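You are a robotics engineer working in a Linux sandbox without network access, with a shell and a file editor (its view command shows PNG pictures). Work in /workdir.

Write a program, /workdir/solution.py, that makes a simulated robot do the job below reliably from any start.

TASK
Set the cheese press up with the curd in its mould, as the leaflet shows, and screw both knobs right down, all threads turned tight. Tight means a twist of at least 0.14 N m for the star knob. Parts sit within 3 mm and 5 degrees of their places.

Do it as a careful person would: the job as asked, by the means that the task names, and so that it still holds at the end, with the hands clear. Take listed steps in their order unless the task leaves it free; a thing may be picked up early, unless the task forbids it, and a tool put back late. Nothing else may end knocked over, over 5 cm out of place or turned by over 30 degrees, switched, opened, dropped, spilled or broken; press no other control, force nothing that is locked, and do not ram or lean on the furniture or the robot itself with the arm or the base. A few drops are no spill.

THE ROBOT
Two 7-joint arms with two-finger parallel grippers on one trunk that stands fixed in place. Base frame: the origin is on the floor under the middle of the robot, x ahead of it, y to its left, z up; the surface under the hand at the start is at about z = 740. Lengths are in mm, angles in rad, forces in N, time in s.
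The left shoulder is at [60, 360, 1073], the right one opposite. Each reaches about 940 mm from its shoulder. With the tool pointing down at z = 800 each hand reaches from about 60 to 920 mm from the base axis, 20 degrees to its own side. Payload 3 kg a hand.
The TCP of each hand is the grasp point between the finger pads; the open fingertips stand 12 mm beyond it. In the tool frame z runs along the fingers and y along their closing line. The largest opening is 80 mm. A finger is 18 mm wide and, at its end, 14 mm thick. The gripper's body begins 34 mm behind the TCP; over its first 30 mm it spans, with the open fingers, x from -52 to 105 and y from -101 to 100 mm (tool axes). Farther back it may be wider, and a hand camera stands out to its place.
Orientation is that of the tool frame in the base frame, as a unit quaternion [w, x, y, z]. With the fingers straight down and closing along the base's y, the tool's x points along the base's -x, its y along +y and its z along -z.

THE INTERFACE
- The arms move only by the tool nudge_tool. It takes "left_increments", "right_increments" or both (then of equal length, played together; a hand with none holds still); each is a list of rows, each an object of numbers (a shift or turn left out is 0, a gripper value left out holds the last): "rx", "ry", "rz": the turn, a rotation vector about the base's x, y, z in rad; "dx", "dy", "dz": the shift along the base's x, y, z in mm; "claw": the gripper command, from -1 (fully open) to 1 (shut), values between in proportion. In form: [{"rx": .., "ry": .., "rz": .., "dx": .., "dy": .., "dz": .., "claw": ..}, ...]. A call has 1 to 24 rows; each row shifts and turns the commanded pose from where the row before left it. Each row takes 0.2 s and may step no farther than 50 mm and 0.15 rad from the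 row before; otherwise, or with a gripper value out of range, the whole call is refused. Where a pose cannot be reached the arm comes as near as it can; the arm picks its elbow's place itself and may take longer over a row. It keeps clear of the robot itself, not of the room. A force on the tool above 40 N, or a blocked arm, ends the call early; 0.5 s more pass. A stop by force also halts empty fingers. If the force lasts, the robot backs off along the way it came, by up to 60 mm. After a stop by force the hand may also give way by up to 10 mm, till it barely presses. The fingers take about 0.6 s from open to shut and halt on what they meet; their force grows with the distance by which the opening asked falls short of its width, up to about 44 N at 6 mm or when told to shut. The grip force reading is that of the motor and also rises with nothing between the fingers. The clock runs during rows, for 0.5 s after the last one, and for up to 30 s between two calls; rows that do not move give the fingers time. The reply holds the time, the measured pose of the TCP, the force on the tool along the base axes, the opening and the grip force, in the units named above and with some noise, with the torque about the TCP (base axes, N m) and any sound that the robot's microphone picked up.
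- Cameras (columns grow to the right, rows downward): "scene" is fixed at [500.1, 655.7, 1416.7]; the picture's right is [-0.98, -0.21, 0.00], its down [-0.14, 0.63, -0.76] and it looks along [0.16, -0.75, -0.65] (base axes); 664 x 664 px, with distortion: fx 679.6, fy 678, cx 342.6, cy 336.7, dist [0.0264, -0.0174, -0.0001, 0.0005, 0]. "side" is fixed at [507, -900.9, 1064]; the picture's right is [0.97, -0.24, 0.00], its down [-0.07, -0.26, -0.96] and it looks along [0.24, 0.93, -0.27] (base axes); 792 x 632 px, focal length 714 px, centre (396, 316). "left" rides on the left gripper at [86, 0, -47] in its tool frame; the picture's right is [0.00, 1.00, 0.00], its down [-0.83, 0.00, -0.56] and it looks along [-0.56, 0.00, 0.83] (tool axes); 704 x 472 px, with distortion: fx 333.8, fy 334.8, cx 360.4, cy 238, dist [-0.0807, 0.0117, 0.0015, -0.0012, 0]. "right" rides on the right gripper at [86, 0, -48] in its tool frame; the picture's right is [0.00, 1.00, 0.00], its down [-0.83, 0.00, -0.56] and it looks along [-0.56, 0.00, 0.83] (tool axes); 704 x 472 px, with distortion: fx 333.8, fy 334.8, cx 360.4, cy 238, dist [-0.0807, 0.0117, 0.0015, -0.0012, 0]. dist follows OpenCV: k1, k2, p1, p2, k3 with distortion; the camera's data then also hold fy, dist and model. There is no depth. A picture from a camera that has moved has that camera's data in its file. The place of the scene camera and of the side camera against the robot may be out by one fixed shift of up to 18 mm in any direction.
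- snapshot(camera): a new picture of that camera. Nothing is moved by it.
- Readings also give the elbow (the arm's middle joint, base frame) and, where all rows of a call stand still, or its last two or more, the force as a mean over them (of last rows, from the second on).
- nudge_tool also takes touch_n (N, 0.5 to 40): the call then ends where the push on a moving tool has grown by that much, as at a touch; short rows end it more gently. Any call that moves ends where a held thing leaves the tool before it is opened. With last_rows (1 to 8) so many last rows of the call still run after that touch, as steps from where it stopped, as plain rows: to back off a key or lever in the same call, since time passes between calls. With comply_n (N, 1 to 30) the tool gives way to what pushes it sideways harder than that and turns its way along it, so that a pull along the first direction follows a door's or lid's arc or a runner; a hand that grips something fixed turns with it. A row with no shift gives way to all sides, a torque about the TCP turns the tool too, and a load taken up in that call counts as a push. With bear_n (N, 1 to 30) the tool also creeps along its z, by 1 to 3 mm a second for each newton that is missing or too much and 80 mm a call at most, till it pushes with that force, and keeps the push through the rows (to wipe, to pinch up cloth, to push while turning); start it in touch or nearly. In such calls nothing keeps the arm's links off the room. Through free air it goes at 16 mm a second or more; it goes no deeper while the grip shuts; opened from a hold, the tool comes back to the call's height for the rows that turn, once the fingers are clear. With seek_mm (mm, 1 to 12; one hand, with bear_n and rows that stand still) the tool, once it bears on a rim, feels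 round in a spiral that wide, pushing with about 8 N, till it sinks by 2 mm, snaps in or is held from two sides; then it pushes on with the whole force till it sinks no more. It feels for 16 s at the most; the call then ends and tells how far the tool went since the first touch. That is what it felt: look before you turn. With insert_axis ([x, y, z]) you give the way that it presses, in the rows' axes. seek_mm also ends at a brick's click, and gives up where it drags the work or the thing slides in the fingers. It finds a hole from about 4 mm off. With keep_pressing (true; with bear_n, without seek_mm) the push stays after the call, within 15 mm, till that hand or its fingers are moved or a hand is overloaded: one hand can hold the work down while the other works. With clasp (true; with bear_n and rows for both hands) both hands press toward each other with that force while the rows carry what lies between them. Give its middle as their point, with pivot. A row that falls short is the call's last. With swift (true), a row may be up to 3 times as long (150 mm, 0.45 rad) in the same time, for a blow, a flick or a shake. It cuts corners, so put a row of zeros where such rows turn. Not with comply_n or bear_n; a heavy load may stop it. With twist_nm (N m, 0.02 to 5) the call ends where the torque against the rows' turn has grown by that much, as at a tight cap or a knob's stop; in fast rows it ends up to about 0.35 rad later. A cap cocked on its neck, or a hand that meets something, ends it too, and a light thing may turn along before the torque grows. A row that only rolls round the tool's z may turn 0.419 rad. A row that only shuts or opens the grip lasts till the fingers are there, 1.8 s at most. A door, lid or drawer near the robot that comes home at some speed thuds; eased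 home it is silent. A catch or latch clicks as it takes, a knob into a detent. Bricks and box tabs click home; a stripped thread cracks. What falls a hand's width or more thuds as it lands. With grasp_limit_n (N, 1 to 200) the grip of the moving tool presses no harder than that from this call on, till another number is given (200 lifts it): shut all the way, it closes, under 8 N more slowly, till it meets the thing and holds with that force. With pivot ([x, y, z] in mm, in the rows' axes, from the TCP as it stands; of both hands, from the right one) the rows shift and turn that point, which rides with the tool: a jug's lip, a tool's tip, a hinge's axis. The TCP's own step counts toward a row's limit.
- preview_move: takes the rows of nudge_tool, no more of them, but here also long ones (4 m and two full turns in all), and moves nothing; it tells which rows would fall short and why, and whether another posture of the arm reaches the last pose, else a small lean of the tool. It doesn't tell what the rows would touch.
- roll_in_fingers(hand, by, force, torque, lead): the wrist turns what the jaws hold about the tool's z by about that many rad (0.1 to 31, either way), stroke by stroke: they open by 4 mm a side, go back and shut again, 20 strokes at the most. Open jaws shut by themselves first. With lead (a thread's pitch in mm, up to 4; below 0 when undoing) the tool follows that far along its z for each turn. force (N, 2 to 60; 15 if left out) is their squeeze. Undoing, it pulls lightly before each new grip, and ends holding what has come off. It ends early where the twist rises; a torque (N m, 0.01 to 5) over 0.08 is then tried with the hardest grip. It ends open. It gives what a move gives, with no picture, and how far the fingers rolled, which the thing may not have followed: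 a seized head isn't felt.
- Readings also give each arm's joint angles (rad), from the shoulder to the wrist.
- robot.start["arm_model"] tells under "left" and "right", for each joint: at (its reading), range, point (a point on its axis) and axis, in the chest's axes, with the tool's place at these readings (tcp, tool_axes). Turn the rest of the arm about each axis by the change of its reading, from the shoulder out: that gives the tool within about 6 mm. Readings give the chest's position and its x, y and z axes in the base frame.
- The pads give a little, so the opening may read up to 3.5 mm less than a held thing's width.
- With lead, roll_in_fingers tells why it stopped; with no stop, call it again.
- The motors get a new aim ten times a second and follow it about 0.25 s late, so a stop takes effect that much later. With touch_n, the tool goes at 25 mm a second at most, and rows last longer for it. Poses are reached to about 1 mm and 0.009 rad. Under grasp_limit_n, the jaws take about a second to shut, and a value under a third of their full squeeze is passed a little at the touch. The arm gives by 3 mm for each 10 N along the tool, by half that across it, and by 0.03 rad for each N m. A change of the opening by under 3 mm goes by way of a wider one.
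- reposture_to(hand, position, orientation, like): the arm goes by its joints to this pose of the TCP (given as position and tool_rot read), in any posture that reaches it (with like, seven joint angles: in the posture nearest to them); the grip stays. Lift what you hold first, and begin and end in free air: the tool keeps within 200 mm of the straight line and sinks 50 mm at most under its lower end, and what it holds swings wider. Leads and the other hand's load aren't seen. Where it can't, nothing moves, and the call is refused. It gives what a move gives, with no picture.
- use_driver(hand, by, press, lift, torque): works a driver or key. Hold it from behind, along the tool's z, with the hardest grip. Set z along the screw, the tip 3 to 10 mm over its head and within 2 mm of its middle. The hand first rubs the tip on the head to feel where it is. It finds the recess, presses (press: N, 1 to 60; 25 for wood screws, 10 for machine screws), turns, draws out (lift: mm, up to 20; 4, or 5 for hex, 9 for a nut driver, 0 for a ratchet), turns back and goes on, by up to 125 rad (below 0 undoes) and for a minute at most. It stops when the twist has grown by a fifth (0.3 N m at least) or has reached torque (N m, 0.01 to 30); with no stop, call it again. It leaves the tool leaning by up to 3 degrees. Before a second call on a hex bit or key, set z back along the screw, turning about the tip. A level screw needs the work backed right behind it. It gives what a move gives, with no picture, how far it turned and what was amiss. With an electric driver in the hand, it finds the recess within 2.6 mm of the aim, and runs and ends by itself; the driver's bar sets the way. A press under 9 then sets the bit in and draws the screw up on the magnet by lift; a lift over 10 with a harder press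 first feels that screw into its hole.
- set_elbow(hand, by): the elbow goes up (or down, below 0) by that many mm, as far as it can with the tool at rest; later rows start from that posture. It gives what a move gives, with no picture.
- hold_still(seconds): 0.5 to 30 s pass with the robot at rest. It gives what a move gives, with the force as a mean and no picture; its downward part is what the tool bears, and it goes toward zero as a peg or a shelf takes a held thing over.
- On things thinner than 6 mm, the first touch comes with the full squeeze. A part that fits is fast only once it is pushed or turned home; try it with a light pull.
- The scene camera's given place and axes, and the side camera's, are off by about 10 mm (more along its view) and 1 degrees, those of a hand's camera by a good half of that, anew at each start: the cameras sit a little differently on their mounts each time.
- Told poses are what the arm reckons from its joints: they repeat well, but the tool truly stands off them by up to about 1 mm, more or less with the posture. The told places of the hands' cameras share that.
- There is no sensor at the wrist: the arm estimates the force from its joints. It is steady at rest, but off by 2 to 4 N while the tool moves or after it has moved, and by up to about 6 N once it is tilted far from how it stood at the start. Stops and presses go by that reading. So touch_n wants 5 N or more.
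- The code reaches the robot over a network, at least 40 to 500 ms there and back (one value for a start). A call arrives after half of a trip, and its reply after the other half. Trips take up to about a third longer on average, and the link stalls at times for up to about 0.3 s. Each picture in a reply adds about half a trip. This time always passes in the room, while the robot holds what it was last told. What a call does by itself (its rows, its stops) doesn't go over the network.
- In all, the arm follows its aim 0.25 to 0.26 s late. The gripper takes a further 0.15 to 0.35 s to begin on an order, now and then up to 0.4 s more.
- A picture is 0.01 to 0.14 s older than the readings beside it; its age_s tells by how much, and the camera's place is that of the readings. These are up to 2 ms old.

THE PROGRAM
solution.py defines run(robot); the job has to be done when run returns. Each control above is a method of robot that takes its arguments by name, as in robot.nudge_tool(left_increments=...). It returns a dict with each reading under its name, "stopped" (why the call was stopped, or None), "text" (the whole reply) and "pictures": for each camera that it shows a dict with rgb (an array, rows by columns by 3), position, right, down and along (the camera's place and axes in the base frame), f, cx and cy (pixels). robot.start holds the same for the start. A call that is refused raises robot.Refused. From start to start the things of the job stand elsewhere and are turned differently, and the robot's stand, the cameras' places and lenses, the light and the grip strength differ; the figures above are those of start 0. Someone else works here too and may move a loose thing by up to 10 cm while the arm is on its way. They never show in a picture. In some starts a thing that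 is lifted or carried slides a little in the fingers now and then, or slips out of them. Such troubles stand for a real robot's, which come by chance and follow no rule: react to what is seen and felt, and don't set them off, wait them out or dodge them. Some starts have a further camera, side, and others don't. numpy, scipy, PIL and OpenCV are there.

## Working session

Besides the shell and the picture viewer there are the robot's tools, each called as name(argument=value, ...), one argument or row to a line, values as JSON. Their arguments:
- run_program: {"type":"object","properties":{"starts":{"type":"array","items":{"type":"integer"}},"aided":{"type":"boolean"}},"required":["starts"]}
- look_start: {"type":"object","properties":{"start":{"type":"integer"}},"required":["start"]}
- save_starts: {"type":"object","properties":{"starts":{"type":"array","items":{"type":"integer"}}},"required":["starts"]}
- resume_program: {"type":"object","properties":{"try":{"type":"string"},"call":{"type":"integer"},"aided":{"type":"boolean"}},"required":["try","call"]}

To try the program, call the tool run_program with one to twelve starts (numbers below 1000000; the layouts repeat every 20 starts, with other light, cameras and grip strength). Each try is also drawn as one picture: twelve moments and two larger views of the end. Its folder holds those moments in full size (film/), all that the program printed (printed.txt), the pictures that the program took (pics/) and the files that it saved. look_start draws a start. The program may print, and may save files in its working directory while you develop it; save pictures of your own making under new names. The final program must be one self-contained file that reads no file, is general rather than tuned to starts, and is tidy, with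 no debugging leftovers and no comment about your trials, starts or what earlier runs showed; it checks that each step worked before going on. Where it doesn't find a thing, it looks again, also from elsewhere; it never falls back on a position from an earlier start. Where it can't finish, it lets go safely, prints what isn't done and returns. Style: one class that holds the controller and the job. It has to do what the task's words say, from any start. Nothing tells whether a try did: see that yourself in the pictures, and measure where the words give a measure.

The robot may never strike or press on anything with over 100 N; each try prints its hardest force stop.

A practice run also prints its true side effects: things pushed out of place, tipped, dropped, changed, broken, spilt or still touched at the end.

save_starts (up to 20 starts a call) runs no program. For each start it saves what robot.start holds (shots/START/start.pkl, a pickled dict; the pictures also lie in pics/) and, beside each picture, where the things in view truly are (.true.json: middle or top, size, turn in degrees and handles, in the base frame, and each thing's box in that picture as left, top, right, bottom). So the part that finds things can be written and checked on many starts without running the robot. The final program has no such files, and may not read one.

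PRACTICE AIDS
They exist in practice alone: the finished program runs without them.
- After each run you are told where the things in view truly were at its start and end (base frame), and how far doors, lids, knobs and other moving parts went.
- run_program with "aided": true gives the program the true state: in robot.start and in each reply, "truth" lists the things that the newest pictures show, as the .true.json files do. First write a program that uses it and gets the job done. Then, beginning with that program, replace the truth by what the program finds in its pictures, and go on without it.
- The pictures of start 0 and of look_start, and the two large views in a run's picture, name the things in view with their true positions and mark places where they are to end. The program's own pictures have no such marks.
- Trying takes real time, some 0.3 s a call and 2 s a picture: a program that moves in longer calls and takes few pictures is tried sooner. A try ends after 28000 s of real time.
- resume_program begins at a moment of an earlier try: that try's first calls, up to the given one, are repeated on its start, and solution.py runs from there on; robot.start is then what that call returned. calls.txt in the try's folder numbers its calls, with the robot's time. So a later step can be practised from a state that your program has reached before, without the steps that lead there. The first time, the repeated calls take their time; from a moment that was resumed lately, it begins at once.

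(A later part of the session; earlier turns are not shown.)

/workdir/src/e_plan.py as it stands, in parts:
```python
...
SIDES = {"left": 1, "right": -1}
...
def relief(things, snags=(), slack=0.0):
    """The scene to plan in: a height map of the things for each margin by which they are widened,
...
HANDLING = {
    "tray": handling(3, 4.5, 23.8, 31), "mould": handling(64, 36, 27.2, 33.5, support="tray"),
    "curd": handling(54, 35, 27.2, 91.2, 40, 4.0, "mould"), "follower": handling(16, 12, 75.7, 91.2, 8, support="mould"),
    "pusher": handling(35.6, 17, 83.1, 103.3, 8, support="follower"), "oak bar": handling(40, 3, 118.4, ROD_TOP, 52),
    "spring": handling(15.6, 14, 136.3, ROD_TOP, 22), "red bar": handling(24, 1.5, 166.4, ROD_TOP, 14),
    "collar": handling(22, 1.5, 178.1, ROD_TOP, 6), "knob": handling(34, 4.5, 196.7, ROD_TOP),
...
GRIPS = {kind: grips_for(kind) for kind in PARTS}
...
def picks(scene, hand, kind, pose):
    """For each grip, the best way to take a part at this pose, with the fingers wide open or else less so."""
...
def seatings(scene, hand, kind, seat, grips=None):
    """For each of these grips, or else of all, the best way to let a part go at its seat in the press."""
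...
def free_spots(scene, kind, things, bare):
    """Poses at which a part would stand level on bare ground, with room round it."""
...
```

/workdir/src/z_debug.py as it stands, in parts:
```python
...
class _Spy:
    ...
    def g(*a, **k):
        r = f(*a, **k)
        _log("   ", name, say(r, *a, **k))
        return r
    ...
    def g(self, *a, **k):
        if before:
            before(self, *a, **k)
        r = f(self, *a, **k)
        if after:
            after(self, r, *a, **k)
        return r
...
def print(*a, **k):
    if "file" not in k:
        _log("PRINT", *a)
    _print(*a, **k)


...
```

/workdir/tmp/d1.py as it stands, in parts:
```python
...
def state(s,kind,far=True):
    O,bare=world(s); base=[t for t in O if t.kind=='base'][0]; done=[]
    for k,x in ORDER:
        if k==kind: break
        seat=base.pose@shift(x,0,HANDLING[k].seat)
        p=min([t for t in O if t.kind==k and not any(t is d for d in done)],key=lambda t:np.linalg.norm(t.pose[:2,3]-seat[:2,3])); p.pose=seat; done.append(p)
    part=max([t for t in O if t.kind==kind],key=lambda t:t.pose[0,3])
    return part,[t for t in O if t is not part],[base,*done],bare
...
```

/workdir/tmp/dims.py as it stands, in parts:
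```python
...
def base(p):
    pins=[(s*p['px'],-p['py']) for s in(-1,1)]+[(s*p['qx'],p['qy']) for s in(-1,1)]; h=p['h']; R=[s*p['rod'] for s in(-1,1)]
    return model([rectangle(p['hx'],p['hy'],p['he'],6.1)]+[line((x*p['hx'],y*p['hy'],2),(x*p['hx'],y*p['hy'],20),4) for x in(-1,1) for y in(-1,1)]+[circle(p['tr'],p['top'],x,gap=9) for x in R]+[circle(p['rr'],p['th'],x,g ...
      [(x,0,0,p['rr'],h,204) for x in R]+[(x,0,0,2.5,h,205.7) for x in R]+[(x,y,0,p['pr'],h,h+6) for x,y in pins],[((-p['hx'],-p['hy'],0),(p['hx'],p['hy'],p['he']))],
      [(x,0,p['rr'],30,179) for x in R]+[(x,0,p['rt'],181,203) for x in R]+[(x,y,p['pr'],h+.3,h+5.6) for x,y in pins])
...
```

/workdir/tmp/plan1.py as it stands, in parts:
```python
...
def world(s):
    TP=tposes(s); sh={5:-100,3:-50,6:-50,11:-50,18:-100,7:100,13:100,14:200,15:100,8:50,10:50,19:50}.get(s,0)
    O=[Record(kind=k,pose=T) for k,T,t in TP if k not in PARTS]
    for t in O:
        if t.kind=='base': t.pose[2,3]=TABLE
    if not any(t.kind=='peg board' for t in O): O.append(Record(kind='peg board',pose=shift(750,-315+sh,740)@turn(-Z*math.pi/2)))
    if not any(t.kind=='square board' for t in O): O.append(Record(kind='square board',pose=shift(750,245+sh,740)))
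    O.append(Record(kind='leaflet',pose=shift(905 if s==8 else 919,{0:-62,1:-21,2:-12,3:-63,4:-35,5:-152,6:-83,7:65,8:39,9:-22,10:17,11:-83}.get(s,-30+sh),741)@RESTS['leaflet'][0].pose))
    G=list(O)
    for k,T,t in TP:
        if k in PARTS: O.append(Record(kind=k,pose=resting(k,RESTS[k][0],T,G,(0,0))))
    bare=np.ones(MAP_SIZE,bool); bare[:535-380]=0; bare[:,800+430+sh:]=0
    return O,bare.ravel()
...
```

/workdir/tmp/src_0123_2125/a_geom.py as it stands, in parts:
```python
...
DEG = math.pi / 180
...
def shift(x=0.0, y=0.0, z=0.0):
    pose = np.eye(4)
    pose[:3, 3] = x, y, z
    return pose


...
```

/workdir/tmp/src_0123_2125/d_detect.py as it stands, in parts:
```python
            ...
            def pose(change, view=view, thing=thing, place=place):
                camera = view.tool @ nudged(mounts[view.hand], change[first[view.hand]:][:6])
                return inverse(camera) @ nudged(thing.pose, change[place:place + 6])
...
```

View /workdir/tmp/m1.png

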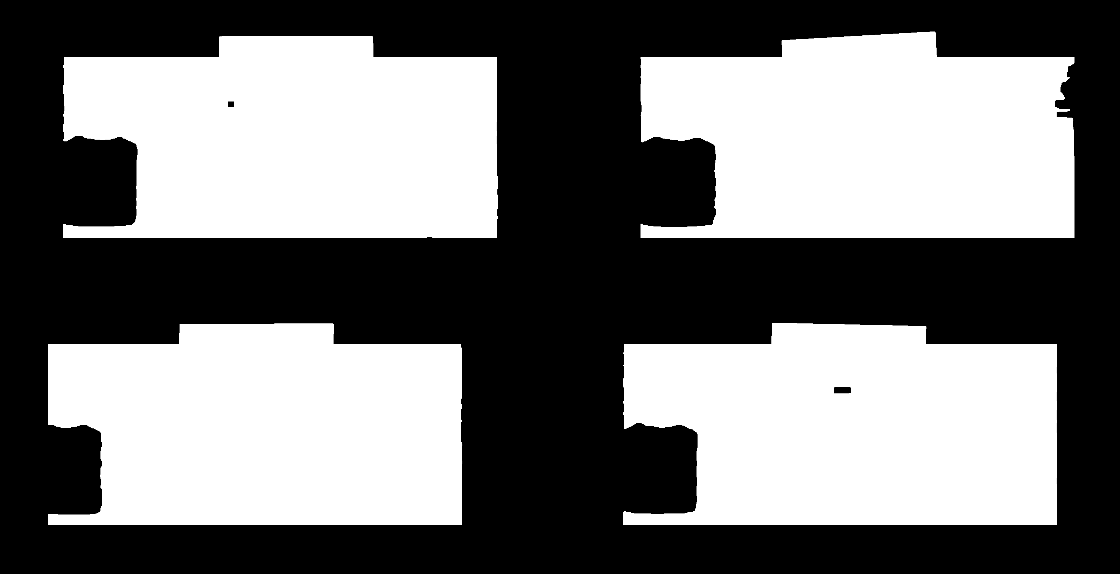

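View /workdir/start0/pics/000_scene.png

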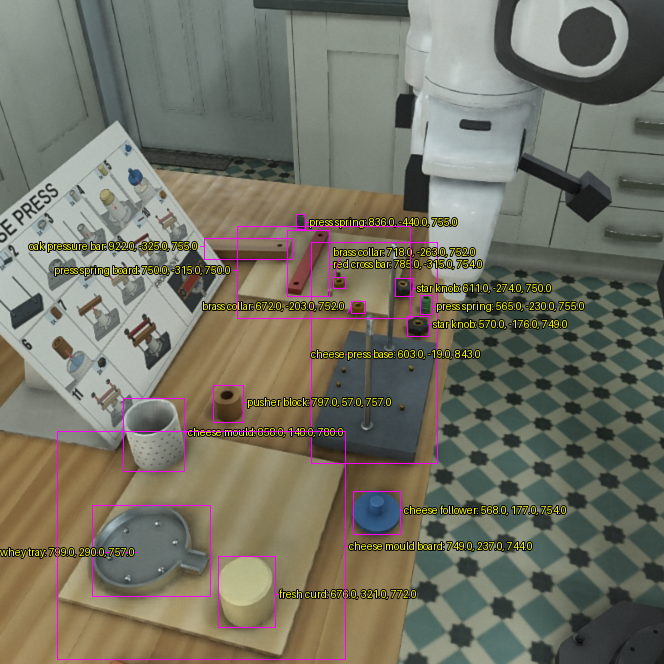

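```bash
cd /workdir && sed -n 150,262p runs/011_start41/log.txt | cut -c1-190; sed -n 1,40p tmp/rv.py
```

```text
[246]   short right [0.72 0.99 1.7 ][ 0.3  0.2 -0.2] goal [774.98 -41.09 996.  ] stretch [687.38] roll [-2.72] q [0.112, 0.89, 0.56, 1.031, -0.49, 1.244, -2.546]
[247]   reposture right [ 0.11  0.89  0.56  1.03 -0.49  1.24 -2.55] -> [ 0.43  0.81 -0.01  1.06 -0.03  1.18 -2.73] want [ 0.43  0.81  0.    1.07 -0.04  1.17 -2.72] dt 2.0 [ 0.12 -0.11 -0.3 ]
[249]     fit_held oak bar 0.84 [-0.02 -0.   -0.14][-0.  -0.2  0. ]
[249]     fit_standing base n1 0.83 [-0.33 -0.83  0.29][-0.  -0.1 -0.1]
[249]     fit_rod_tops 0.73 [-0.21 -0.14  0.51][ 0. -0. -0.]
[253]     fit_held oak bar 0.89 [ 0.    0.01 -0.02][-0. -0.  0.]
[253]     fit_standing base n2 0.86 [ 0.29  0.15 -0.54][-0.  -0.1  0. ]
[253]     fit_rod_tops 0.75 [-0.28 -0.07  0.44][ 0.  -0.  -0.1]
[256]     fit_held oak bar 0.76 [-0.01 -0.    0.04][ 0. -0. -0.]
[256]     fit_standing base n3 0.86 [ 0.29  0.07 -0.45][-0.  -0.1  0.1]
[256]     fit_rod_tops 0.75 [-0.29 -0.07  0.44][ 0.  -0.  -0.1]
[258]   ! nudge_tool stopped in row 7 (right hand): the force on the tool changed by as much as was asked; the commanded pose now lies on the row's line, as far along as the tool got [] [753
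[261]     fit_held oak bar 0.77 [-0.01  0.    0.  ][ 0. -0. -0.]
[261]     fit_standing base n1 0.00 [0. 0. 0.][ 0.  0. -0.]
[261]     fit_standing base n1 0.00 [0. 0. 0.][ 0.  0. -0.]
[261]   search base
[266]     fit_held oak bar 0.75 [0.03 0.   0.06][-0.   0.2 -0. ]
[270]     fit_held oak bar 0.85 [-0.01 -0.04  0.02][-0.  -0.   0.1]
[273]   reposture right [ 0.47  0.73 -0.48  1.26  0.33  1.35 -0.01] -> [ 0.15  0.68 -0.    1.26  0.02  1.32  0.14] want [0.15 0.68 0.   1.26 0.02 1.32 0.14] dt 1.9 [ 0.4  -0.3   0.22]
[275]     fit_held oak bar 0.76 [ 0.   -0.01  0.15][-0.   0.1 -0. ]
[279]     fit_held oak bar 0.81 [ 0.    0.04 -0.12][ 0.  -0.1 -0. ]
[279]     sure base [783.1  13.5 739.8] h1.2 t0.1 0.44 0.32 True
[298]     sure base [782.9  13.4 740. ] h1.1 t0.2 0.59 0.45 True
[298] PRINT Setback: the base was not where it had been
[298] == ('oak bar', 0) held=True t=550.0 cpu=58
[299]   insert
[306]     fit_held oak bar 0.84 [-0.04 -0.04 -0.08][ 0.  -0.3 -0.1]
[306]     fit_standing base n1 0.83 [-0.19 -0.07  0.34][-0.  -0.1  0.1]
[306]     fit_rod_tops 0.75 [-0.25  0.1   0.29][ 0.  -0.  -0.1]
[310]     fit_held oak bar 0.88 [ 0.01  0.01 -0.01][-0.  0.  0.]
[310]     fit_standing base n2 0.87 [ 0.3  -0.07 -0.39][-0.  -0.1  0.1]
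[310]     fit_rod_tops 0.76 [-0.28  0.14  0.07][ 0. -0. -0.]
[313]     fit_held oak bar 0.79 [ 0.   -0.02  0.08][ 0.   0.1 -0. ]
[313]     fit_standing base n3 0.87 [ 0.29 -0.15 -0.08][-0.  -0.1  0. ]
[313]     fit_rod_tops 0.76 [-0.28  0.15  0.05][ 0. -0. -0.]
[316]   ! nudge_tool stopped in row 8 (right hand): the force on the tool changed by as much as was asked; the commanded pose now lies on the row's line, as far along as the tool got [] [753
[319]     fit_held oak bar 0.80 [-0.01 -0.   -0.03][ 0. -0. -0.]
[319]     fit_standing base n1 0.00 [0. 0. 0.][0. 0. 0.]
[319]     fit_standing base n1 0.00 [0. 0. 0.][0. 0. 0.]
[319]   search base
[324]     fit_held oak bar 0.80 [0.01 0.   0.01][ 0.   0.1 -0. ]
[328]     fit_held oak bar 0.83 [-0.01 -0.02  0.06][-0.  -0.   0.1]
[332]     fit_held oak bar 0.82 [-0.    0.02  0.08][ 0.  0. -0.]
[336]     fit_held oak bar 0.81 [ 0.   -0.01  0.  ][0. 0. 0.]
[336]     sure base [782.9  13.3 740.1] h1.2 t0.1 0.54 0.39 True
[355]     sure base [782.8  13.6 740.1] h1.2 t0.1 0.63 0.51 True
[355] PRINT Setback: the base was not where it had been
[355] == ('oak bar', 0) held=True t=658.2 cpu=67
[356]   put_aside
[363]     fit_held oak bar 0.67 [-0.07  0.07  0.16][-0.  -0.3  0. ]
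[364]     let go [ 65.5 572.8   0.6] h164.1 t0.2 F [1.0, -0.7, -2.1]
[366] == ('oak bar', 0) held=False t=682.9 cpu=68
[366]     plan_move oak bar right cost 2.7 lean 18 open 70 spot None
[372]     sure oak bar [ 728.1 -559.6  739.7] h-14.7 t0.0 0.88 0.72 True
[372]     fit_standing oak bar n1 0.88 [ 0.  0. -0.][ 0. -0. -0.]
[375]     sure oak bar [ 728.3 -559.6  739.7] h-14.7 t0.1 0.87 0.70 True
[375]     fit_standing oak bar n1 0.86 [ 0. -0.  0.][0. 0. 0.]
[377]     shut w 39.7 g 38.7
[380]     fit_held oak bar 0.62 [-0.47 -0.12  0.46][0.2 0.6 0.3]
[380] == ('oak bar', 0) held=True t=702.7 cpu=68
[381]   insert
[386]     fit_held oak bar 0.75 [ 0.22 -0.05 -0.13][-0.2 -0.3 -0. ]
[386]     fit_standing base n1 0.77 [ 0.04  0.1  -0.17][-0.  -0.   0.1]
[386]     fit_rod_tops 0.68 [-0.02 -0.02  0.31][ 0.  -0.  -0.1]
[390]     fit_held oak bar 0.76 [ 0.02  0.16 -0.08][-0.6 -0.1 -0.2]
[390]     fit_standing base n2 0.75 [ 0.13 -0.31  0.31][-0. -0.  0.]
[390]     fit_rod_tops 0.66 [-0.31  0.2  -0.28][ 0.  -0.  -0.1]
[393]     fit_held oak bar 0.73 [ 0.05 -0.06  0.07][ 0.3 -0.   0.1]
[393]     fit_standing base n3 0.75 [ 0.32 -0.21  0.29][-0.  -0.   0.1]
[393]     fit_rod_tops 0.66 [-0.33  0.21 -0.3 ][ 0.  -0.  -0.1]
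[396]     let go [ -0.5  -0.1 136.5] h-0.2 t0.1 F [0.0, 0.2, -3.3]
[397]   check_seated
[400]     fit_standing oak bar n1 0.89 [ 0.06 -0.7  -0.27][-0.1 -0.1  0. ]
[400] == ('spring', -80.0) held=False t=741.9 cpu=70
[400]     plan_move spring right cost 10.2 lean 36 open 35.6 spot None
[406]     sure spring [645.4 -22.8 740.9] h0.0 t0.1 0.80 0.33 True
[406]     fit_standing spring n1 0.80 [ 0. -0.  0.][-0.  0. -0.]
[409]     sure spring [645.4 -22.8 741.1] h0.0 t0.2 0.81 0.31 True
[409]     fit_standing spring n1 0.79 [0. 0. 0.][-0.  0.  0.]
[411]     shut w 15.4 g 38.6
[414]     fit_held spring 0.74 [ 0.43 -0.19 -0.06][-19.4  -0.3  27.2]
[414] == ('spring', -80.0) held=True t=764.8 cpu=71
[415]   insert
[418]   reposture right [ 0.2   1.    0.42  0.98 -0.52  0.61 -2.9 ] -> [ 0.41  0.95  0.04  1.   -0.07  0.56 -3.1 ] want [ 0.44  0.95  0.    1.01 -0.02  0.56 -3.12] dt 1.8 [0.37 0.13 0.08]
[420]     fit_held spring 0.75 [ 0.11  0.   -0.26][-36.4  -1.1  49.2]
[420]     fit_standing base n1 0.80 [ 0.22 -0.1   0.54][-0.  0.  0.]
[420]     fit_rod_tops 0.76 [0.24 0.09 0.09][ 0. -0.  0.]
[422]   short right [-5.49 -1.41  7.45][ -0.1  -0.3 -22.5] goal [862.99  13.51 983.05] stretch [748.21] roll [1.82] q [-0.068, 1.649, 1.883, 0.75, -1.566, 1.141, -3.644]
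[422] PRINT Setback: the right hand did not get through: it fell short
[422] == ('spring', -80.0) held=True t=785.4 cpu=72
[423]   insert
[424]   ! REFUSED reposture_to it found no way there; nothing moved
[427]   short right [ -7.34  -3.06 -18.65][-1.  -0.8 38.4] goal [ 861.54   14.46 1009.05] stretch [691.47] roll [-3.16] q [-0.094, 1.653, 1.871, 0.796, -1.571, 1.136, -3.643]
[428]   reposture right [-0.09  1.65  1.87  0.8  -1.57  1.14 -3.64] -> [ 0.41  0.94  0.04  1.02 -0.05  0.53 -3.14] want [ 0.44  0.94  0.    1.03  0.01  0.53 -3.16] dt 4.1 [ 0.26  0.04 -0.25]
[430]     fit_held spring 0.75 [ 0.09  0.15 -0.09][ 35.6   0.2 -47.7]
[430]     fit_standing base n1 0.80 [-0.   -0.24  0.18][-0. -0. -0.]
[430]     fit_rod_tops 0.78 [-0.07  0.18  0.18][ 0. -0.  0.]
[431]   short right [-5.43 -2.72 -0.39][ 0.2 -0.1 11.9] goal [861.53  16.12 983.29] stretch [745.55] roll [-1.85] q [0.675, 1.262, -0.531, 0.513, -0.024, 1.019, -2.147]
[431] PRINT Setback: the right hand did not get through: it fell short
[431] == ('spring', -80.0) held=True t=805.0 cpu=73
[432]   put_aside
[436]   reposture right [ 0.91  0.87 -0.77  1.69  0.49  1.5  -0.33] -> [0.26 0.68 0.   1.71 0.   1.4  0.01] want [0.27 0.68 0.   1.71 0.   1.4  0.  ] dt 2.4 [ 0.41  0.01 -0.14]
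[439]     fit_held spring 0.70 [ 0.33  0.06 -0.11][-14.3  -0.1  18.4]
[440]   ! nudge_tool stopped in row 9 (right hand): the force on the tool changed by as much as was asked; the commanded pose now lies on the row's line, as far along as the tool got [] [571
[440]     let go [218.5 228.2   0.9] h-2.4 t0.1 F [0.4, 0.2, 0.5]
[442] == ('spring', -80.0) held=False t=830.0 cpu=74
[442]     plan_move spring left cost 6.5 lean 30 open 35.6 spot None
[451]     sure spring [ 570.1 -219.4  741. ] h178.8 t0.1 0.76 0.53 True
[451]     fit_standing spring n1 0.76 [ 0. -0.  0.][-0. -0. -0.]
[454]     sure spring [ 570.  -219.3  741. ] h178.8 t0.1 0.77 0.52 True
[454]     fit_standing spring n1 0.77 [-0.  0.  0.][-0. -0. -0.]
[456]     shut w 15.7 g 39.0
[459]     fit_held spring 0.67 [-0.82 -0.05  0.49][ 30.4   0.3 -52.9]
from dev import *
import json
def load_run(run):
    d=glob.glob(f'/workdir/runs/{run}*')[0]; D=pickle.load(open(d+'/looks.pkl','rb')); D['dir']=d
    if D['bare'] is not None: D['bare']=np.unpackbits(D['bare'])[:MAP_SIZE.prod()]>0
    return D
def get(D,call):
    LL=[l for l in D['looks'] if 'view' in l]; k=[l['call'] for l in LL].index(call); L=LL[k]; v=Record(**L['view'])
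    F=sorted([f for f in glob.glob(f"{D['dir']}/pics/*.png") if f.endswith(('left.png','right.png'))],key=lambda f:int(os.path.basename(f).split('_')[0])); f=F[len(F)-len(LL)+k]
    v.rgb=cv2.imread(f)[:,:,::-1]; im=cv2.transform(np.asarray(v.rgb,np.float32),OPPONENT); im[...,1:]=cv2.GaussianBlur(im[...,1:],(0,0),0.7); v.image=im
    return v,Record(**L['state'])
def state(D,call):
    return Record(**[l for l in D['looks'] if l['call']<=call][-1]['state'])
def items(v,S,only=None):
    back=inverse(v.camera); T=[]
    for t in S.things:
        pose=v.tool@S.held.grip if S.held and t is S.held.part else t.pose
        if only is None or t.kind in only: T.append((SHAPES[t.kind],back@pose))
    return [(s,p,[fingers_in(v)]+[o for o in T if o[1] is not p]) for s,p in T]
def full(v,its,gamma=0.8):
    im=(255*(v.rgb[:,:,::-1]/255.)**gamma).astype(np.uint8).copy()
    for shape,pose,bl in its:
        t=trace(v,shape,pose,bl,3)
        if t is None: continue
        ok=(t.strength*np.exp(-0.5*(t.places/0.8)**2)).max(1)
        for (x,y),o in zip(t.pixels,ok): cv2.circle(im,(int(x*16),int(y*16)),12,(0,255,0) if o>0.4 else (255,0,255),-1,cv2.LINE_AA,4)
    return im[::-1,::-1]
if __name__=='__main__':
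    D=load_run(sys.argv[1]); ims=[]
    for a in sys.argv[2:]:
        raw=a.endswith('r'); v,S=get(D,int(a.rstrip('r'))); ims.append(full(v,[] if raw else items(v,S)))
    grid(ims,'tmp/m1.png',min(2,len(ims)),1.0 if len(ims)<=4 else 0.75)
```

```bash
cd /workdir && export OMP_NUM_THREADS=1; grep -h "^\[258\]\|^\[316\]" runs/011_start41/log.txt | cut -c150-300; python3 tmp/rv.py 011_start41 256 261r 313 319r
```

```text
ine, as far along as the tool got [] [753.1, 12.7, 957.4] F [-1.7, -0.7, -2.4] w 39.7
ine, as far along as the tool got [] [753.0, 13.0, 933.5] F [1.2, 0.8, -2.9] w 39.7
```

View /workdir/tmp/m1.png

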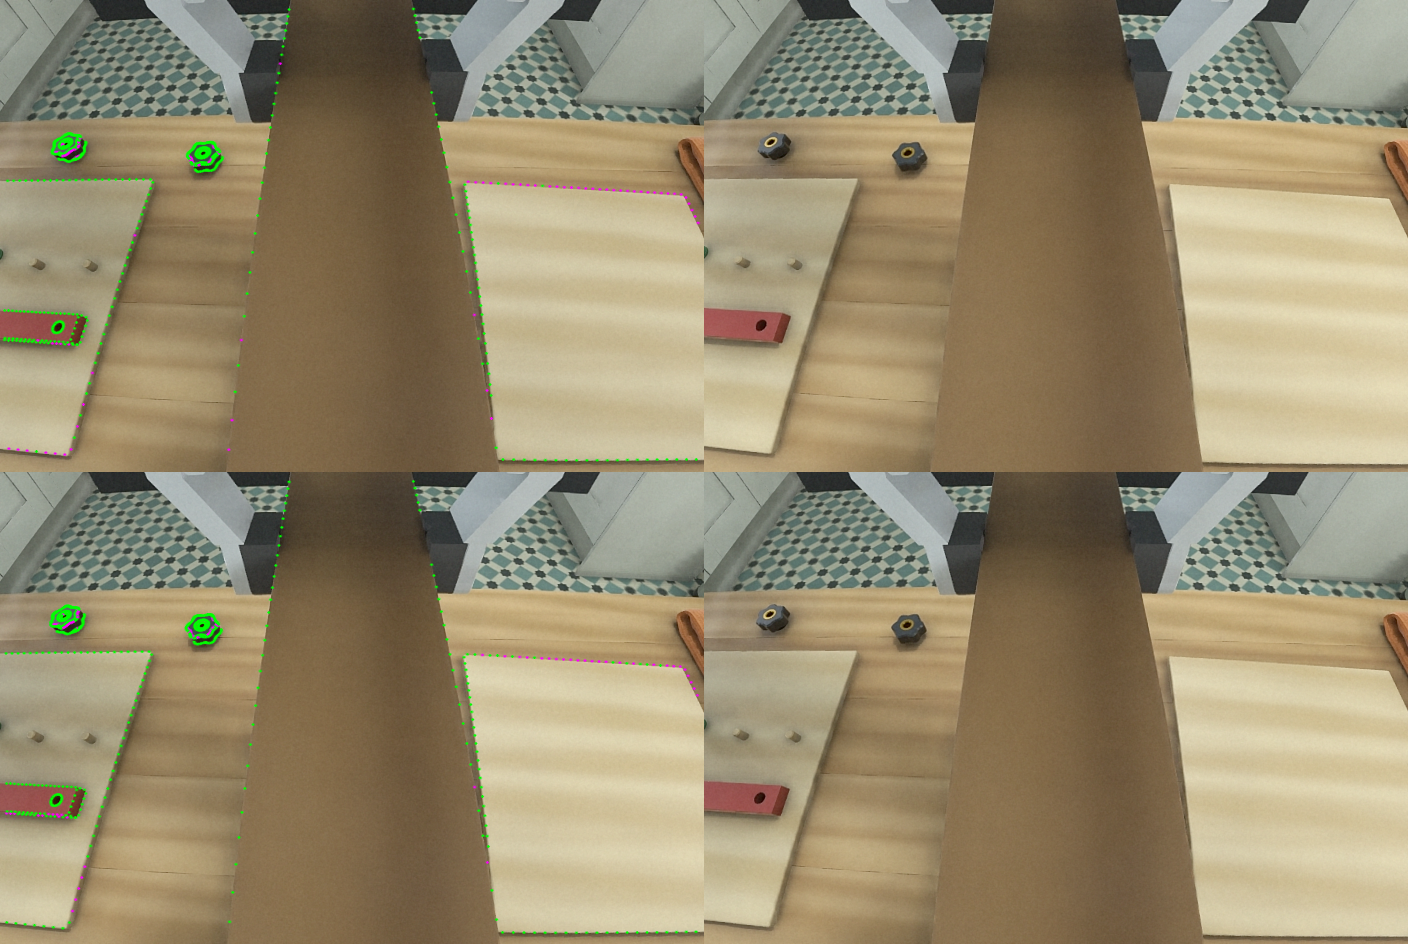

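```bash
cd /workdir && export OMP_NUM_THREADS=1; sed -i 's/bare\[:535-380\]=0; bare\[:,800+430+sh:\]=0/bare[:520-380]=0; bare[:805-380,800+405+sh:]=0; bare[:,:800-620+sh]=0; bare[:,800+620+sh:]=0; bare[1040-380:]=0/' tmp/plan1.py && cat > tmp/d2.py <<'E'
from d1 import *
part,oth,press,bare=state(16,'tray'); base=press[0]; seat=base.pose@shift(0,0,HANDLING['tray'].seat)
sc,wo=relief([part,*oth]),relief(oth); G=GRIPS['tray']
def desc(k): g=G.poses[k]; return f"a{math.atan2(g[1,3],g[0,3])/DEG:.0f} l{math.asin(g[2,0])/DEG:.0f} s{np.sign(np.cross(g[:3,3],g[:3,0])[2]):.0f} z{g[2,3]:.0f}"
for h in SIDES:
    p=picks(sc,h,'tray',part.pose); s=seatings(wo,h,'tray',seat)
    print(h,'pick',np.isfinite(p.costs).sum(),[(desc(k),round(p.costs[k],1)) for k in np.argsort(p.costs)[:4]])
    print(h,'seat',np.isfinite(s.costs).sum(),[(desc(k),round(s.costs[k],1)) for k in np.argsort(s.costs)[:8]])
sp=free_spots(wo,'tray',oth,bare); print(len(sp),sorted({tuple(s[:2,3]) for s in sp}))
E
python3 tmp/d2.py
```

```text
left pick 173 [('a30 l-0 s1 z17', np.float64(1.5)), ('a30 l-0 s-1 z17', np.float64(1.6)), ('a30 l10 s-1 z18', np.float64(2.1)), ('a30 l10 s1 z18', np.float64(2.2))]
left seat 5 [('a-60 l-10 s-1 z24', np.float64(2.9)), ('a-120 l-0 s1 z23', np.float64(3.1)), ('a-120 l-10 s1 z24', np.float64(4.5)), ('a-130 l-10 s1 z24', np.float64(4.6)), ('a-50 l-10 s-1 z24', np.float64(5.3)), ('a-120 l10 s1 z24', np.float64(inf)), ('a-119 l20 s1 z24', np.float64(inf)), ('a-120 l30 s1 z24', np.float64(inf))]
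right pick 0 [('a-61 l-20 s1 z24', np.float64(inf)), ('a-60 l-10 s1 z24', np.float64(inf)), ('a-60 l-0 s1 z23', np.float64(inf)), ('a-60 l10 s1 z24', np.float64(inf))]
right seat 6 [('a-120 l-0 s1 z23', np.float64(1.5)), ('a-60 l-0 s-1 z23', np.float64(1.6)), ('a-120 l-10 s1 z24', np.float64(1.7)), ('a-60 l-10 s-1 z24', np.float64(1.7)), ('a-130 l-10 s1 z24', np.float64(3.2)), ('a-50 l-10 s-1 z24', np.float64(3.2)), ('a-120 l10 s1 z24', np.float64(inf)), ('a-119 l20 s1 z24', np.float64(inf))]
574 [(np.float64(570.0), np.float64(-560.0)), (np.float64(570.0), np.float64(-540.0)), (np.float64(570.0), np.float64(-520.0)), (np.float64(570.0), np.float64(-500.0)), (np.float64(590.0), np.float64(-560.0)), (np.float64(590.0), np.float64(-540.0)), (np.float64(590.0), np.float64(-520.0)), (np.float64(590.0), np.float64(-500.0)), (np.float64(610.0), np.float64(-560.0)), (np.float64(610.0), np.float64(-540.0)), (np.float64(610.0), np.float64(-520.0)), (np.float64(610.0), np.float64(-500.0)), (np.float64(630.0), np.float64(-560.0)), (np.float64(630.0), np.float64(-540.0)), (np.float64(630.0), np.float64(-520.0)), (np.float64(630.0), np.float64(-500.0)), (np.float64(650.0), np.float64(-560.0)), (np.float64(650.0), np.float64(-540.0)), (np.float64(650.0), np.float64(-520.0)), (np.float64(650.0), np.float64(-500.0)), (np.float64(670.0), np.float64(-560.0)), (np.float64(670.0), np.float64(-540.0)), (np.float64(670.0), np.float64(-520.0)), (np.float64(670.0), np.float64(-500.0)), (np.float64(690.0), np.float64(-560.0)), (np.float64(690.0), np.float64(-540.0)), (np.float64(690.0), np.float64(-520.0)), (np.float64(690.0), np.float64(-500.0)), (np.float64(690.0), np.float64(-360.0)), (np.float64(710.0), np.float64(-560.0)), (np.float64(710.0), np.float64(-540.0)), (np.float64(710.0), np.float64(-520.0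)), (np.float64(710.0), np.float64(-500.0)), (np.float64(730.0), np.float64(-560.0)), (np.float64(730.0), np.float64(-540.0)), (np.float64(730.0), np.float64(-520.0)), (np.float64(730.0), np.float64(-500.0)), (np.float64(750.0), np.float64(-560.0)), (np.float64(750.0), np.float64(-540.0)), (np.float64(750.0), np.float64(-520.0)), (np.float64(750.0), np.float64(-500.0)), (np.float64(770.0), np.float64(-560.0)), (np.float64(770.0), np.float64(-540.0)), (np.float64(770.0), np.float64(-520.0)), (np.float64(770.0), np.float64(-500.0)), (np.float64(770.0), np.float64(240.0)), (np.float64(770.0), np.float64(260.0)), (np.float64(770.0), np.float64(280.0)), (np.float64(790.0), np.float64(-560.0)), (np.float64(790.0), np.float64(-540.0)), (np.float64(790.0), np.float64(-520.0)), (np.float64(790.0), np.float64(-500.0)), (np.float64(790.0), np.float64(240.0)), (np.float64(790.0), np.float64(260.0)), (np.float64(790.0), np.float64(280.0))]
```

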